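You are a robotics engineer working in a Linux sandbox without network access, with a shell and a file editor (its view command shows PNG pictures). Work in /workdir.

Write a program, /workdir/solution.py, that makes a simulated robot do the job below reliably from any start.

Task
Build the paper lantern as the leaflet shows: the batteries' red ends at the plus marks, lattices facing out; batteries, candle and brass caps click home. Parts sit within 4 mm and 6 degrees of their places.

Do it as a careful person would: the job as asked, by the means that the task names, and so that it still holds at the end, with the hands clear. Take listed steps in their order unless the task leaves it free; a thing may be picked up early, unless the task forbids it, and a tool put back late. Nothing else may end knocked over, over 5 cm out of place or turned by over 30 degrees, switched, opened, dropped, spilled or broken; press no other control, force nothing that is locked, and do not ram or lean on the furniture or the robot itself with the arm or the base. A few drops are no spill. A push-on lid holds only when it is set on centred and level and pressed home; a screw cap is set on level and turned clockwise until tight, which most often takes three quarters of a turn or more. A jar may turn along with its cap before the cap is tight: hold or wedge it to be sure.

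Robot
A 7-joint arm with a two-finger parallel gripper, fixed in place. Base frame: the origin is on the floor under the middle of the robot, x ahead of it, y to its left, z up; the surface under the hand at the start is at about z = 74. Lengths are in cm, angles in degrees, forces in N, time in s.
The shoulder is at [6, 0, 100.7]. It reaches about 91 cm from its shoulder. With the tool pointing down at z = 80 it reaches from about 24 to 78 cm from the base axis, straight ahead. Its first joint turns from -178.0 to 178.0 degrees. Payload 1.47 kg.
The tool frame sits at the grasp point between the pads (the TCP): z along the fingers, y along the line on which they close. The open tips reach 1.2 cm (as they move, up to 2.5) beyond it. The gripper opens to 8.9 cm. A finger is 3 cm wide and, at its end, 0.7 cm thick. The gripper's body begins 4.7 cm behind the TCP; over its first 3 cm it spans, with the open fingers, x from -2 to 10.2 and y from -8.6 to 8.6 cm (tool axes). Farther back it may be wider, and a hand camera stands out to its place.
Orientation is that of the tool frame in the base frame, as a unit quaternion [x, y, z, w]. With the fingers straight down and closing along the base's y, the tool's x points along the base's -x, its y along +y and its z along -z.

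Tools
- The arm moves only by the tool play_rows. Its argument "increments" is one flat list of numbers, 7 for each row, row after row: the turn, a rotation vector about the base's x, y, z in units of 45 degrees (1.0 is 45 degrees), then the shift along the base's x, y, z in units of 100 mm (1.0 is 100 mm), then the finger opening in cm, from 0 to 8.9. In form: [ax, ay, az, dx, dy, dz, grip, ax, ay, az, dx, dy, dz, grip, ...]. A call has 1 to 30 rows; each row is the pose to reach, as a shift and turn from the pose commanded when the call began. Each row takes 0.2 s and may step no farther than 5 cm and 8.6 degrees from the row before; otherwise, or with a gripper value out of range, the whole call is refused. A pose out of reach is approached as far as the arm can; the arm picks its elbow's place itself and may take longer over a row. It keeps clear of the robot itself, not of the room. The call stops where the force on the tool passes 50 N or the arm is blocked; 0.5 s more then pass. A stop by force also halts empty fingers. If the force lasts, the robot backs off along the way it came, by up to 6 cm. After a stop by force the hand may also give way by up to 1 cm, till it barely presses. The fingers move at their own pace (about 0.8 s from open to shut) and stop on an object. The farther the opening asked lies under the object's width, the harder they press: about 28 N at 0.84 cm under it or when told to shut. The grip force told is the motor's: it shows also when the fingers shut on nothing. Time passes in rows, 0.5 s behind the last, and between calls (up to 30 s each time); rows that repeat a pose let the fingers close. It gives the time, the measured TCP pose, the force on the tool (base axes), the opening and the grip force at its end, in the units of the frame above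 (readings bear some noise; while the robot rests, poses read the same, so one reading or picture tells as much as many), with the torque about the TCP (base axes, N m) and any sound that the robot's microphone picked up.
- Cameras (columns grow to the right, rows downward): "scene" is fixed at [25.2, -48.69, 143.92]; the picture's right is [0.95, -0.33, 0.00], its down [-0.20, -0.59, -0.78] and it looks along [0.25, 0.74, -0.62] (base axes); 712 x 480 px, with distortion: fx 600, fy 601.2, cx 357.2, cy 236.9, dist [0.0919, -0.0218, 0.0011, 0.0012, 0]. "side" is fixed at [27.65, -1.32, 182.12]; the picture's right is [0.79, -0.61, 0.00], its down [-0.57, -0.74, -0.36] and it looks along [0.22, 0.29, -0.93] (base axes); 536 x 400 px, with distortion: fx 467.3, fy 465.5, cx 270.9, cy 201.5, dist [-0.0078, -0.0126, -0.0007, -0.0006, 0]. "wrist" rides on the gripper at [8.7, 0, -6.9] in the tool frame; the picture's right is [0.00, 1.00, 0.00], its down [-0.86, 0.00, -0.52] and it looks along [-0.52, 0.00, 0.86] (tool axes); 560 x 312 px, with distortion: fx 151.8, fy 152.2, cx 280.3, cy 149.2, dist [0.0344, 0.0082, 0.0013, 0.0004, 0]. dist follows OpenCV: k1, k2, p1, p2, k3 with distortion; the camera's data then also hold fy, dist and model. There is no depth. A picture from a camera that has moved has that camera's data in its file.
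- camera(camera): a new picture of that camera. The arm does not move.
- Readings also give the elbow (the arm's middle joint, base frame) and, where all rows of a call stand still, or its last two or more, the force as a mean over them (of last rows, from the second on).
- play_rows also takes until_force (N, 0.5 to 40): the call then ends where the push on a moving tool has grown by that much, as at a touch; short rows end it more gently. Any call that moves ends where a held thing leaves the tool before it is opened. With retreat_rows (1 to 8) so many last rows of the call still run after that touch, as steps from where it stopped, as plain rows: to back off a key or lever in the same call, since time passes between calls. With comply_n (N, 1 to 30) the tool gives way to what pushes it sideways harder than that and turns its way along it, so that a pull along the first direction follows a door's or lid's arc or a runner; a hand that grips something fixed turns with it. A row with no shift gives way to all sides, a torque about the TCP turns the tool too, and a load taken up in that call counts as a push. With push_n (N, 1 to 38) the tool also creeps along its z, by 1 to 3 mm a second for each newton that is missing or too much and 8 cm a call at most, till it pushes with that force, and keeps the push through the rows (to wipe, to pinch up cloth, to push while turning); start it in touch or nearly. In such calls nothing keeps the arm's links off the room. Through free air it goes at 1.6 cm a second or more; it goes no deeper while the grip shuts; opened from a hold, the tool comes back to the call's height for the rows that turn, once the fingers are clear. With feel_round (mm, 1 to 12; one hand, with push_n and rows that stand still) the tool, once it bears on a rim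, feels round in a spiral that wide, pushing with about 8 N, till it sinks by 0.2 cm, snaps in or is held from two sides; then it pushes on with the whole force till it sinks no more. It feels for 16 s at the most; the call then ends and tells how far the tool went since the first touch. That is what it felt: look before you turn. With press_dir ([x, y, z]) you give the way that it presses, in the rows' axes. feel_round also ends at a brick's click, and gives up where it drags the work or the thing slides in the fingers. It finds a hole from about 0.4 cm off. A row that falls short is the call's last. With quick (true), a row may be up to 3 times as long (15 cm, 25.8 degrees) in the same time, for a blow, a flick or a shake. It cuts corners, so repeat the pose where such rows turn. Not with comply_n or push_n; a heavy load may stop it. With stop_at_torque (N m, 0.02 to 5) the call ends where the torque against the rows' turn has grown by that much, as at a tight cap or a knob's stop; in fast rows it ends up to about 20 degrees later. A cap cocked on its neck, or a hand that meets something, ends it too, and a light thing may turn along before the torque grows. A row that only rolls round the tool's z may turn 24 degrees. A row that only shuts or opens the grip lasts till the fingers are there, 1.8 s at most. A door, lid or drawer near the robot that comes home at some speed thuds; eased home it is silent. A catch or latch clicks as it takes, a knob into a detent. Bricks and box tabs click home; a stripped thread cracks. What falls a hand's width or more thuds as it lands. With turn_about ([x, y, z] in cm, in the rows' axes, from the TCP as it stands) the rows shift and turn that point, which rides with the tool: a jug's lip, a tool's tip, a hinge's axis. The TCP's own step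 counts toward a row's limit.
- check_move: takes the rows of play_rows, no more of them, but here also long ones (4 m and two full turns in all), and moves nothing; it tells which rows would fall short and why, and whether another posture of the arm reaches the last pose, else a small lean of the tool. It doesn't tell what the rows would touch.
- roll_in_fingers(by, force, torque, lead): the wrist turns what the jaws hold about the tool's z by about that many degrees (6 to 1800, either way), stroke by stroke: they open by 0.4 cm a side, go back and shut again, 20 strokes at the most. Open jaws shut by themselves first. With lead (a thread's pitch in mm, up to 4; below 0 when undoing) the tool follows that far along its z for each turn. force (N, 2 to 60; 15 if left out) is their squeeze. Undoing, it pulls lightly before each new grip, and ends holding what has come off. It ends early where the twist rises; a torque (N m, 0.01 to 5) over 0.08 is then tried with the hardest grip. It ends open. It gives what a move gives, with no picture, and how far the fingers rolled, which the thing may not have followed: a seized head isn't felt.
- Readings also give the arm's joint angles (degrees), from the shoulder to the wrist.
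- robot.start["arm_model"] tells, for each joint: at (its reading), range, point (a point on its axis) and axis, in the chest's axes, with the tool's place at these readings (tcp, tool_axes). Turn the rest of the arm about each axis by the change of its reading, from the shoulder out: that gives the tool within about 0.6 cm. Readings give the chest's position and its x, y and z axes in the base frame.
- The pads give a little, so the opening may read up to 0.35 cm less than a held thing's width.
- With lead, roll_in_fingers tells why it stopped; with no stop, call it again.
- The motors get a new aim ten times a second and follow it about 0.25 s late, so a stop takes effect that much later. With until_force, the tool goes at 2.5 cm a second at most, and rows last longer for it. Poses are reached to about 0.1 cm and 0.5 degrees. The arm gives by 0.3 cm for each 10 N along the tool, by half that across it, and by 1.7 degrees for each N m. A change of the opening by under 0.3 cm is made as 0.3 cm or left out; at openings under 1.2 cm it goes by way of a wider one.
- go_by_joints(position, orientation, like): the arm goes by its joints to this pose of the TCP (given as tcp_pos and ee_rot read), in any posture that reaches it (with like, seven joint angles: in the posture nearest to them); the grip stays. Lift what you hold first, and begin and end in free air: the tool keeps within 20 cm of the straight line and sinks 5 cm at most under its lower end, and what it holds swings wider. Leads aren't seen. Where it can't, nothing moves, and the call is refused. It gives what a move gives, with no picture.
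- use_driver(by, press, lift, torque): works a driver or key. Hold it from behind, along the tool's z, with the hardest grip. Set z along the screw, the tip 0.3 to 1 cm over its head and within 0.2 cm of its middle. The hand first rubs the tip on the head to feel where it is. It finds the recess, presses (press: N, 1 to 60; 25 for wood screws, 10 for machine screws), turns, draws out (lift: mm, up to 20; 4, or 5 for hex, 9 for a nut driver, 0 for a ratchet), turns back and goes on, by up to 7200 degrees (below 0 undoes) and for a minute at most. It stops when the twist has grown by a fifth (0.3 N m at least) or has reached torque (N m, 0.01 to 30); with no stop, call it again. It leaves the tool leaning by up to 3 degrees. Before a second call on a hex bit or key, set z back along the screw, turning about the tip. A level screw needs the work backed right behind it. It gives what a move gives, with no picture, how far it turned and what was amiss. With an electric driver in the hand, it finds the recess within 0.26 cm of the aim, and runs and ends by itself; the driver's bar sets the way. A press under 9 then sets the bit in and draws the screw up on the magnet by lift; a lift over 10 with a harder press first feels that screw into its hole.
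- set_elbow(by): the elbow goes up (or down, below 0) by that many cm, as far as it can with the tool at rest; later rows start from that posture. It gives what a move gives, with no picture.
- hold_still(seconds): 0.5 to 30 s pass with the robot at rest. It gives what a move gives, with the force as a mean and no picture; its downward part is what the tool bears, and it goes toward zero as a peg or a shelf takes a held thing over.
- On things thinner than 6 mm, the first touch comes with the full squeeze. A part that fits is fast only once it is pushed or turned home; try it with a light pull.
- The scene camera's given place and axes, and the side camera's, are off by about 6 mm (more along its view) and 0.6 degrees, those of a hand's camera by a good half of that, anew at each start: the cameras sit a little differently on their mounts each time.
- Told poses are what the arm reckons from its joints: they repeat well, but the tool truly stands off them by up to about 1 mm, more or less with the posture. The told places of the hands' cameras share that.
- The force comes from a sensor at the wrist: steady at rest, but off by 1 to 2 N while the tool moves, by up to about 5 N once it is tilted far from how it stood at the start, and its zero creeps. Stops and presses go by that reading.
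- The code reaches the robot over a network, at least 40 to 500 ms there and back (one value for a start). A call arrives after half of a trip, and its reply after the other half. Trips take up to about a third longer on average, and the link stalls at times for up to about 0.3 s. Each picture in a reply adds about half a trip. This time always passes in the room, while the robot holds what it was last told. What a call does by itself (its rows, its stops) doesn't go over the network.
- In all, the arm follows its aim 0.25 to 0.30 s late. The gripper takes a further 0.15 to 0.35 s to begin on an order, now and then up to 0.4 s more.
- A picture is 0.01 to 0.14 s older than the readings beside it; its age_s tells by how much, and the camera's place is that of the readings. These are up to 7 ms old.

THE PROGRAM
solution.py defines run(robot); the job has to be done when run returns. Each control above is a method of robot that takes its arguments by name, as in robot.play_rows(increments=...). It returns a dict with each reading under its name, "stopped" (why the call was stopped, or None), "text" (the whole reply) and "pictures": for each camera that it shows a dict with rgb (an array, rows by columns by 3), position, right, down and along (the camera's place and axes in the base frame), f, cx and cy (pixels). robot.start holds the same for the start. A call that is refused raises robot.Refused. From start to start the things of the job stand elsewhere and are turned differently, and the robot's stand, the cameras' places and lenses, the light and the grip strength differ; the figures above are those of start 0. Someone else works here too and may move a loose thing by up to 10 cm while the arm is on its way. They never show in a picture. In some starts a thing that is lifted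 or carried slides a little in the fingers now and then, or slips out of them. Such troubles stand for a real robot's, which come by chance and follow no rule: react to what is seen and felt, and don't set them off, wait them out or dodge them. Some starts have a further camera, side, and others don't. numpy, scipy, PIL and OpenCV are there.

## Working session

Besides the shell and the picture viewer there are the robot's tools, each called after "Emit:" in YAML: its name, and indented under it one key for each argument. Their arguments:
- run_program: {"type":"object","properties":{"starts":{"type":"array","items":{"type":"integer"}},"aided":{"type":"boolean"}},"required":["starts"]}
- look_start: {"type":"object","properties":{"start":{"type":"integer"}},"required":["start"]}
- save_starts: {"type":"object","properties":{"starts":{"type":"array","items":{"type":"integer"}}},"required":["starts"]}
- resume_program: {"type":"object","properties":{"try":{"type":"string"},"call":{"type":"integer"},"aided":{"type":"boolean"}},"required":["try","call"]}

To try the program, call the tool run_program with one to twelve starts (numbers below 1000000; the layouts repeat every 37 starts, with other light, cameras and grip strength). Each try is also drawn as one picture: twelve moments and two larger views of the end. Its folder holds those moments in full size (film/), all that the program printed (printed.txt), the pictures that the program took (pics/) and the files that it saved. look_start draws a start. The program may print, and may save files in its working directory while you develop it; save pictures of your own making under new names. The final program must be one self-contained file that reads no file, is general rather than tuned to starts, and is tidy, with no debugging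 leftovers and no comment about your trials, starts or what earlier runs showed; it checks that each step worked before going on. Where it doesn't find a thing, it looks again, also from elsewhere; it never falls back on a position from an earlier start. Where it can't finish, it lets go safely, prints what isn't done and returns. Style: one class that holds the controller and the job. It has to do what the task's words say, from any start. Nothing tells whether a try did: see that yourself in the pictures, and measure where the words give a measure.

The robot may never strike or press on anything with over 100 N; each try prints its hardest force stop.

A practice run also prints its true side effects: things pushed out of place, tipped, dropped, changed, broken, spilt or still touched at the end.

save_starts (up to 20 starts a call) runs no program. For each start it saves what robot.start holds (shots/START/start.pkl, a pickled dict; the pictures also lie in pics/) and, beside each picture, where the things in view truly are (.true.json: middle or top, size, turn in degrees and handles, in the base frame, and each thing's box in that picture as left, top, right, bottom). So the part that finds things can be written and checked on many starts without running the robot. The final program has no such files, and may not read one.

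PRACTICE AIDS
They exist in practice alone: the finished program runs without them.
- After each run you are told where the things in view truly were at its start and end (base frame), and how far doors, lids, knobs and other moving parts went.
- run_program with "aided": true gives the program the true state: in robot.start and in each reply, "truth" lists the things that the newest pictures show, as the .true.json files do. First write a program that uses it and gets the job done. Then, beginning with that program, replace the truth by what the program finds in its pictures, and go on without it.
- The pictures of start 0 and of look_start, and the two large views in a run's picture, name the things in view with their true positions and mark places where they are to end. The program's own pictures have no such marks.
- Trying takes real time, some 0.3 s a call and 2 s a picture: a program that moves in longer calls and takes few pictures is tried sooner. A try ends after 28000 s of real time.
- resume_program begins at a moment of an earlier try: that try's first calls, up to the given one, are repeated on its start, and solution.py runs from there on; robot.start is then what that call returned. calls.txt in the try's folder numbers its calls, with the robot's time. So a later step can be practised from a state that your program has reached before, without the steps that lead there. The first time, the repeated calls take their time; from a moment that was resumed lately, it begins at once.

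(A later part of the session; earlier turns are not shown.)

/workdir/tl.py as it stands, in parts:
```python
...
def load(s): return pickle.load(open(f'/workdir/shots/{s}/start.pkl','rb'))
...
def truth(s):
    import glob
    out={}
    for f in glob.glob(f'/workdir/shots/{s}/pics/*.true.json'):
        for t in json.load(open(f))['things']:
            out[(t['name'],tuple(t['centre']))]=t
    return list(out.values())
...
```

View /workdir/v/t1.png

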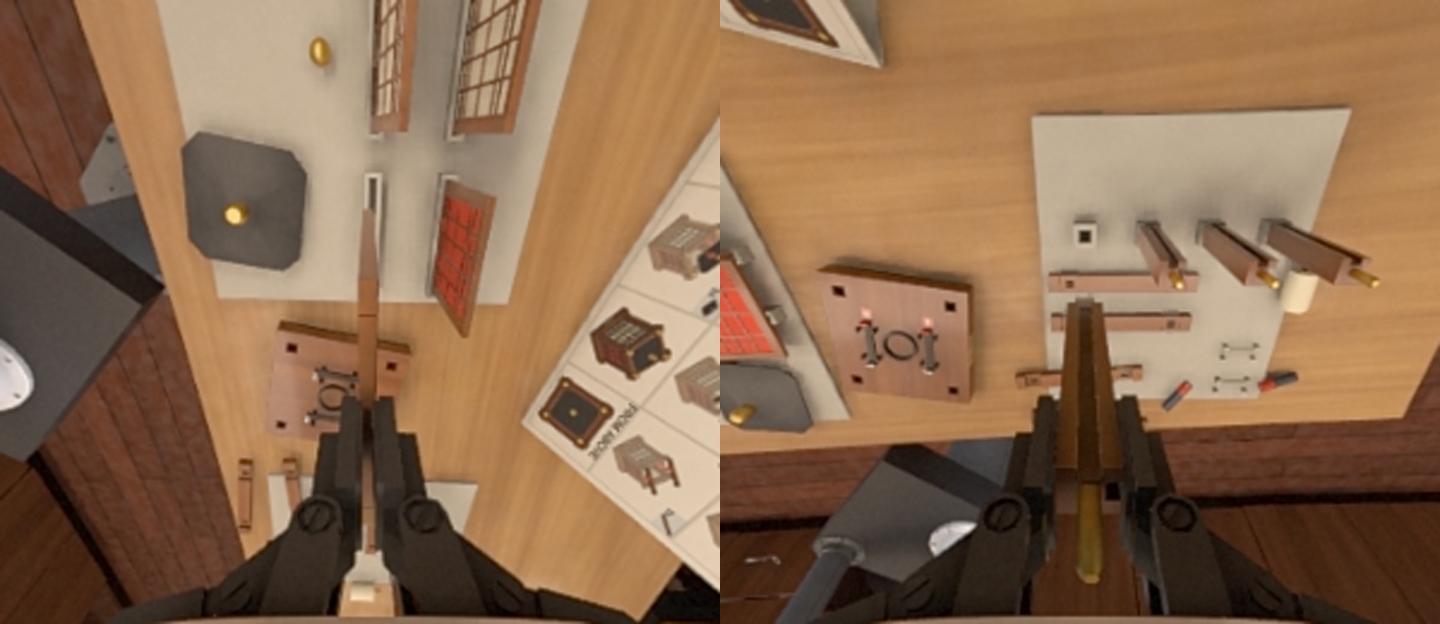

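```bash
cd /workdir && cut -c1-150 runs/009_start3/out.txt; sed -n 60,100p runs/006_start0/printed.txt | cut -c1-200 | grep -v -e chest -e elbow -e joint
```

```text
start [ 0.05 -0.06  0.05 -0.08  0.22 -0.12] [30.3, -6.7, -29.2, 121.1, -3.6, 65.0, -37.1]
0 0.03 [ 0.03 -0.04  0.04 -0.08  0.22 -0.01] [30.4, -6.7, -29.2, 121.1, -3.6, 65.0, -37.1]
0 0.06 [ 0.03 -0.04  0.04 -0.08  0.22 -0.01] [30.4, -6.7, -29.2, 121.1, -3.6, 65.0, -37.2]
0 0.09 [ 0.12 -0.08  0.04  0.03  0.25 -0.01] [30.3, -6.5, -29.3, 120.9, -3.5, 65.0, -37.3]
0 0.12 [ 0.11 -0.08  0.03 -0.08  0.22 -0.01] [30.3, -6.5, -29.3, 120.9, -3.5, 65.0, -37.3]
0 0.15 [ 0.11 -0.08  0.03 -0.08  0.22 -0.01] [30.3, -6.5, -29.3, 120.9, -3.5, 65.0, -37.3]
0 0.18 [ 0.16  0.04  0.05 -0.08  0.22 -0.01] [30.4, -6.4, -29.2, 120.9, -3.4, 65.0, -37.2]
0 0.21 [ 0.26 -0.04  0.04  0.03  0.25 -0.01] [30.3, -6.2, -29.3, 120.7, -3.3, 65.0, -37.3]
0 0.24 [ 0.26 -0.03  0.05 -0.08  0.22 -0.01] [30.4, -6.2, -29.2, 120.7, -3.3, 65.0, -37.3]
0 0.21 [ 0.26 -0.03  0.04 -0.08  0.22 -0.01] [30.4, -6.2, -29.2, 120.7, -3.3, 65.0, -37.3]
0 0.18 [ 0.26 -0.03  0.05 -0.08  0.22 -0.01] [30.4, -6.2, -29.2, 120.7, -3.3, 65.0, -37.3]
0 0.15 [ 0.17  0.04  0.05 -0.08  0.22 -0.01] [30.4, -6.4, -29.2, 120.9, -3.5, 65.0, -37.2]
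0 0.12 [ 0.13 -0.08  0.03 -0.08  0.22 -0.01] [30.3, -6.5, -29.2, 120.9, -3.5, 65.0, -37.3]
0 0.09 [ 0.13 -0.07  0.04 -0.08  0.22 -0.01] [30.3, -6.5, -29.2, 120.9, -3.5, 65.0, -37.3]
0 0.06 [ 0.01 -0.03  0.03 -0.08  0.22 -0.01] [30.3, -6.7, -29.1, 121.1, -3.6, 65.0, -37.2]
0 0.03 [ 0.01 -0.04  0.04 -0.08  0.22 -0.01] [30.3, -6.7, -29.1, 121.1, -3.6, 65.0, -37.2]
0 0.00 [ 0.01 -0.04  0.04 -0.08  0.22 -0.01] [30.3, -6.7, -29.1, 121.1, -3.6, 65.0, -37.2]
1 0.03 [ 0.01 -0.04  0.04 -0.08  0.22 -0.01] [30.3, -6.7, -29.1, 121.1, -3.6, 65.0, -37.2]
1 0.06 [ 0.01 -0.04  0.04 -0.08  0.22 -0.01] [30.3, -6.7, -29.1, 121.1, -3.6, 65.0, -37.2]
1 0.09 [-0.04  0.1   0.03 -0.08  0.22 -0.01] [30.4, -6.8, -29.0, 121.2, -3.6, 65.0, -36.9]
1 0.12 [-0.04  0.08  0.04 -0.08  0.22 -0.01] [30.4, -6.8, -29.0, 121.2, -3.6, 65.0, -36.9]
1 0.15 [-0.04  0.08  0.04 -0.08  0.22 -0.01] [30.4, -6.8, -29.0, 121.2, -3.6, 65.0, -36.9]
1 0.18 [-0.04  0.08  0.04 -0.08  0.22 -0.01] [30.4, -6.8, -29.0, 121.2, -3.6, 65.0, -36.9]
1 0.21 [ 0.02  0.18  0.04 -0.08  0.22 -0.01] [30.4, -6.7, -29.0, 121.1, -3.6, 65.0, -36.9]
1 0.24 [ 0.02  0.16  0.04 -0.08  0.22 -0.01] [30.4, -6.7, -29.0, 121.1, -3.6, 65.0, -36.9]
1 0.21 [ 0.02  0.17  0.04 -0.08  0.22 -0.01] [30.4, -6.7, -29.0, 121.1, -3.6, 65.0, -36.9]
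1 0.18 [ 0.02  0.16  0.04 -0.08  0.22 -0.01] [30.4, -6.7, -29.0, 121.1, -3.6, 65.0, -36.9]
1 0.15 [-0.03  0.08  0.02  0.03  0.25 -0.01] [30.3, -6.8, -29.0, 121.2, -3.6, 65.0, -37.0]
1 0.12 [-0.03  0.09  0.03 -0.08  0.22 -0.01] [30.4, -6.8, -29.0, 121.2, -3.6, 65.0, -36.9]
1 0.09 [-0.03  0.09  0.03 -0.08  0.22 -0.01] [30.4, -6.8, -29.0, 121.2, -3.6, 65.0, -36.9]
1 0.06 [-0.03  0.09  0.03 -0.08  0.22 -0.01] [30.4, -6.8, -29.0, 121.2, -3.6, 65.0, -37.0]
1 0.03 [ 0.03 -0.03  0.06 -0.08  0.22 -0.01] [30.3, -6.7, -29.1, 121.1, -3.6, 65.0, -37.2]
1 0.00 [ 0.02 -0.02  0.05 -0.08  0.22 -0.01] [30.3, -6.7, -29.1, 121.1, -3.6, 65.0, -37.2]
5 0.15 [ 0.03 -0.02  0.05 -0.08  0.22 -0.01] [30.3, -6.7, -29.1, 121.1, -3.6, 65.0, -37.2]
5 0.30 [ 0.03 -0.02  0.05 -0.08  0.22 -0.01] [30.3, -6.7, -29.1, 121.1, -3.6, 65.0, -37.2]
5 0.45 [ 0.03 -0.02  0.05 -0.08  0.22  0.5 ] [30.3, -6.7, -29.1, 121.1, -3.6, 65.0, -37.7]
5 0.60 [ 0.03 -0.02  0.05 -0.08  0.22  0.5 ] [30.3, -6.7, -29.1, 121.1, -3.6, 65.0, -37.7]
5 0.75 [ 0.03 -0.02  0.05 -0.08  0.22  0.5 ] [30.3, -6.7, -29.1, 121.1, -3.6, 65.0, -37.7]
5 0.90 [ 0.03 -0.02  0.05 -0.08  0.22  1.11] [30.3, -6.7, -29.1, 121.1, -3.6, 65.0, -38.2]
5 0.75 [ 0.03 -0.02  0.05 -0.08  0.22  0.96] [30.3, -6.7, -29.1, 121.1, -3.6, 65.0, -38.2]
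5 0.60 [ 0.03 -0.02  0.05 -0.08  0.22  0.5 ] [30.3, -6.7, -29.1, 121.1, -3.6, 65.0, -37.6]
5 0.45 [ 0.03 -0.02  0.05 -0.08  0.22  0.5 ] [30.3, -6.7, -29.1, 121.1, -3.6, 65.0, -37.7]
5 0.30 [ 0.03 -0.02  0.05 -0.08  0.22  0.5 ] [30.3, -6.7, -29.1, 121.1, -3.6, 65.0, -37.7]
5 0.15 [ 0.03 -0.02  0.05 -0.08  0.22 -0.01] [30.2, -6.7, -29.1, 121.1, -3.6, 65.0, -37.2]
5 -0.00 [ 0.03 -0.02  0.05 -0.08  0.22 -0.01] [30.2, -6.7, -29.1, 121.1, -3.6, 65.0, -37.2]
3 0.15 [ 0.03 -0.02  0.05 -0.08  0.22 -0.01] [30.2, -6.7, -29.1, 121.1, -3.6, 65.0, -37.2]
3 0.30 [ 0.03 -0.04  0.05  0.47  0.05 -0.01] [30.2, -6.9, -29.2, 121.3, -3.2, 64.8, -37.5]
3 0.45 [ 0.02 -0.03  0.06  0.47  0.05 -0.01] [30.2, -6.9, -29.2, 121.3, -3.2, 64.8, -37.5]
3 0.60 [ 0.02 -0.03  0.05  0.47  0.05 -0.01] [30.2, -6.9, -29.2, 121.3, -3.2, 64.8, -37.5]
3 0.75 [ 0.02 -0.03  0.05  0.47  0.05 -0.01] [30.2, -6.9, -29.2, 121.3, -3.2, 64.8, -37.5]
3 0.90 [ 0.02 -0.05  0.05  0.91 -0.16 -0.01] [30.1, -7.1, -29.4, 121.5, -2.8, 64.5, -37.9]
3 0.75 [ 0.02 -0.04  0.06  0.91 -0.16 -0.01] [30.1, -7.1, -29.3, 121.5, -2.8, 64.5, -37.9]
3 0.60 [ 0.03 -0.02  0.06  0.36  0.01 -0.01] [30.1, -6.9, -29.2, 121.3, -3.2, 64.8, -37.5]
3 0.45 [ 0.03 -0.03  0.05  0.47  0.05 -0.01] [30.1, -6.9, -29.2, 121.3, -3.2, 64.8, -37.5]
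3 0.30 [ 0.03 -0.03  0.06  0.47  0.05 -0.01] [30.1, -6.9, -29.2, 121.3, -3.2, 64.8, -37.5]
3 0.15 [ 0.03 -0.03  0.06  0.47  0.05 -0.01] [30.1, -6.9, -29.2, 121.3, -3.2, 64.8, -37.5]
3 -0.00 [ 0.03 -0.02  0.06 -0.08  0.22 -0.01] [30.2, -6.7, -29.0, 121.1, -3.6, 65.0, -37.2]
updown [-0.02 -0.03  0.09  0.04 -0.11 -0.01] [29.9, -7.0, -28.7, 121.4, -3.7, 64.7, -37.0]
updown [-0.01 -0.05  0.05  0.    0.   -0.01] [29.7, -6.9, -28.5, 121.4, -3.6, 64.7, -37.1]
updown [-0.02 -0.03  0.06  0.    0.   -0.01] [29.4, -7.0, -28.3, 121.5, -3.6, 64.7, -37.1]
updown [ 0.01 -0.06  0.1   0.04 -0.11 -0.01] [29.1, -6.9, -28.0, 121.4, -3.6, 64.8, -37.2]
side [-0.02 -0.03  0.01  0.04 -0.11 -0.01] [28.9, -6.9, -27.8, 121.5, -3.5, 64.6, -37.2]
side [ 0.    0.01  0.03  0.04 -0.11 -0.01] [28.7, -6.9, -27.5, 121.5, -3.5, 64.6, -37.2]
side [ 0.01  0.02 -0.01  0.    0.    0.13] [28.4, -6.8, -27.3, 121.4, -3.4, 64.6, -37.3]
hold [-0.03 -0.02  0.04  0.    0.   -0.01] [28.4, -6.9, -27.3, 121.4, -3.5, 64.7, -37.2]
down 0.5 [-0.01 -0.05 -0.51  0.    0.   -0.01] [28.4, -6.6, -27.4, 122.0, -3.3, 63.8, -37.4]
down 1.0 [ 0.05 -0.03 -0.99  0.04 -0.11 -0.01] [28.3, -6.3, -27.4, 122.6, -3.2, 63.0, -37.5]
down 1.5 [ 0.02 -0.01 -1.46  0.    0.   -0.01] [28.3, -6.0, -27.4, 123.2, -3.1, 62.2, -37.5]
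down 2.0 [-0.04 -0.03 -2.01  0.    0.   -0.01] [28.2, -5.8, -27.4, 123.9, -3.0, 61.3, -37.6]
down 2.5 [-0.01  0.01 -2.43  0.    0.   -0.01] [28.2, -5.5, -27.4, 124.3, -2.8, 60.6, -37.7]
down 3.0 [-0.01 -0.02 -2.96  0.    0.   -0.01] [28.1, -5.1, -27.5, 124.8, -2.7, 59.8, -37.9]
down 3.5 [ 0.01 -0.   -3.43  0.    0.   -0.01] [28.1, -4.8, -27.5, 125.3, -2.5, 58.9, -38.0]
down 4.0 [ 0.02 -0.03 -3.98  0.    0.   -0.01] [28.0, -4.3, -27.5, 125.8, -2.3, 58.1, -38.2]
STOP stopped in row 5: the force on the tool changed by as much as was asked; the commanded pose now lies on the row's line, as far along as the tool got
time: 47.1
tcp_pos: [15.68, 51.91, 79.08]
ee_rot: [0.381, 0.924, 0.006, 0.001]
ft_force: [-0.6, -0.8, 0.9]
ft_torque: [0.03, -0.1, -0.03]
grip_width: 0.64
finger_force: 0.1
stops so far: 2, the hardest at 59 N
stopped in row 5: the force on the tool changed by as much as was asked; the commanded pose now lies on the row's line, as far along as the tool got
roof 1.76 26.7 [-0.4, 0.7, 1.7]
1.76 [0.0, -0.1, -1.0]
time: 84.9
tcp_pos: [18.12, 38.55, 79.85]
ee_rot: [0.949, 0.316, -0.001, -0.004]
ft_force: [0.5, 0.5, -0.6]
ft_torque: [-0.09, 0.04, 0.0]
grip_width: 1.76
finger_force: 26.9
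stops so far: 2, the hardest at 59 N
SHORT 0.72 [28.89 44.96 86.8 ] time: 96.0
tcp_pos: [29.06, 45.13, 87.48]
ee_rot: [0.385, 0.923, 0.003, -0.001]
ft_force: [0.2, -1.4, 11.3]
ft_torque: [-0.05, 0.15, -0.27]
grip_width: 2.83
finger_force: 10.3
```

```bash
cd /workdir && df -h . | tail -1; ls runs/007_start3 runs/007_start3/pics | head -40; cat runs/007_start3/pics/$(ls runs/007_start3/pics | grep json | tail -1) | head -c 700; echo; python - <<'EOF'
import sys; sys.path.insert(0,'.')
from tl import *
import numpy as np
print({tuple(t['foot_top_z']) for s in range(40) for t in truth(s) if 'plinth' in t['name']})
print(np.array([load(s)['tcp_pos'] for s in range(0,40,4)]))
print(load(0).keys())
EOF
grep -rh "reach" runs/*/printed.txt | sort | uniq -c | head
```

```text
/dev/vda        252G  1.8G   80G   3% /
runs/007_start3:
calls.txt
film
film.png
log.pkl
pics
printed.txt
solution.py

runs/007_start3/pics:
000_scene.json
000_scene.png
000_side.json
000_side.png
000_wrist.json
000_wrist.png
003_wrist.json
003_wrist.png
006_wrist.json
006_wrist.png
009_wrist.json
009_wrist.png
011_wrist.json
011_wrist.png
014_wrist.json
014_wrist.png
017_wrist.json
017_wrist.png
020_wrist.json
020_wrist.png
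022_wrist.json
022_wrist.png
026_wrist.json
026_wrist.png
029_wrist.json
029_wrist.png
031_wrist.json
031_wrist.png
{"position": [30.86, 53.59, 104.42], "right": [-0.7558, -0.6547, 0.0029], "down": [-0.6103, 0.7061, 0.3592], "along": [-0.2372, 0.2697, -0.9333], "f": 151.8, "cx": 280.3, "cy": 149.2, "fy": 152.2, "dist": [0.0344, 0.0082, 0.0013, 0.0004, 0], "model": "radial", "age_s": 0.043}
{(74.0, 77.9)}
[[ 15.51  45.12 107.28]
 [ 36.99  12.8  108.66]
 [ 38.01  -9.29 107.96]
 [ 31.91  33.86 107.24]
 [ 40.26  35.11 103.62]
 [ 39.98 -15.46 103.56]
 [ 35.71  13.59 109.73]
 [ 38.8   14.39 100.64]
 [ 45.73   1.78 102.89]
 [ 43.73  17.72 105.23]]
dict_keys(['stopped', 'text', 'time', 'tcp_pos', 'ee_rot', 'ft_force', 'ft_torque', 'grip_width', 'finger_force', 'joint angles', 'elbow', 'chest position', 'chest axes', 'pictures', 'arm_model'])
      4 out of reach, approached as far as the arm can: row 10 (row 10: the arm is stretched; short by 0.5 cm and 3.0 degrees)
      2 out of reach, approached as far as the arm can: row 10 (row 10: the arm is stretched; short by 0.9 cm and 6.0 degrees)
      2 out of reach, approached as far as the arm can: row 11 (row 11: the arm is stretched; short by 0.9 cm and 5.0 degrees)
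      1 out of reach, approached as far as the arm can: row 12 (row 12: the arm is stretched; short by 0.4 cm and 2.0 degrees)
      1 would fall short: row 2 (row 2: the arm is stretched; short by 63.4 cm and 0.0 degrees; no clear posture reaches the last pose from here)
```

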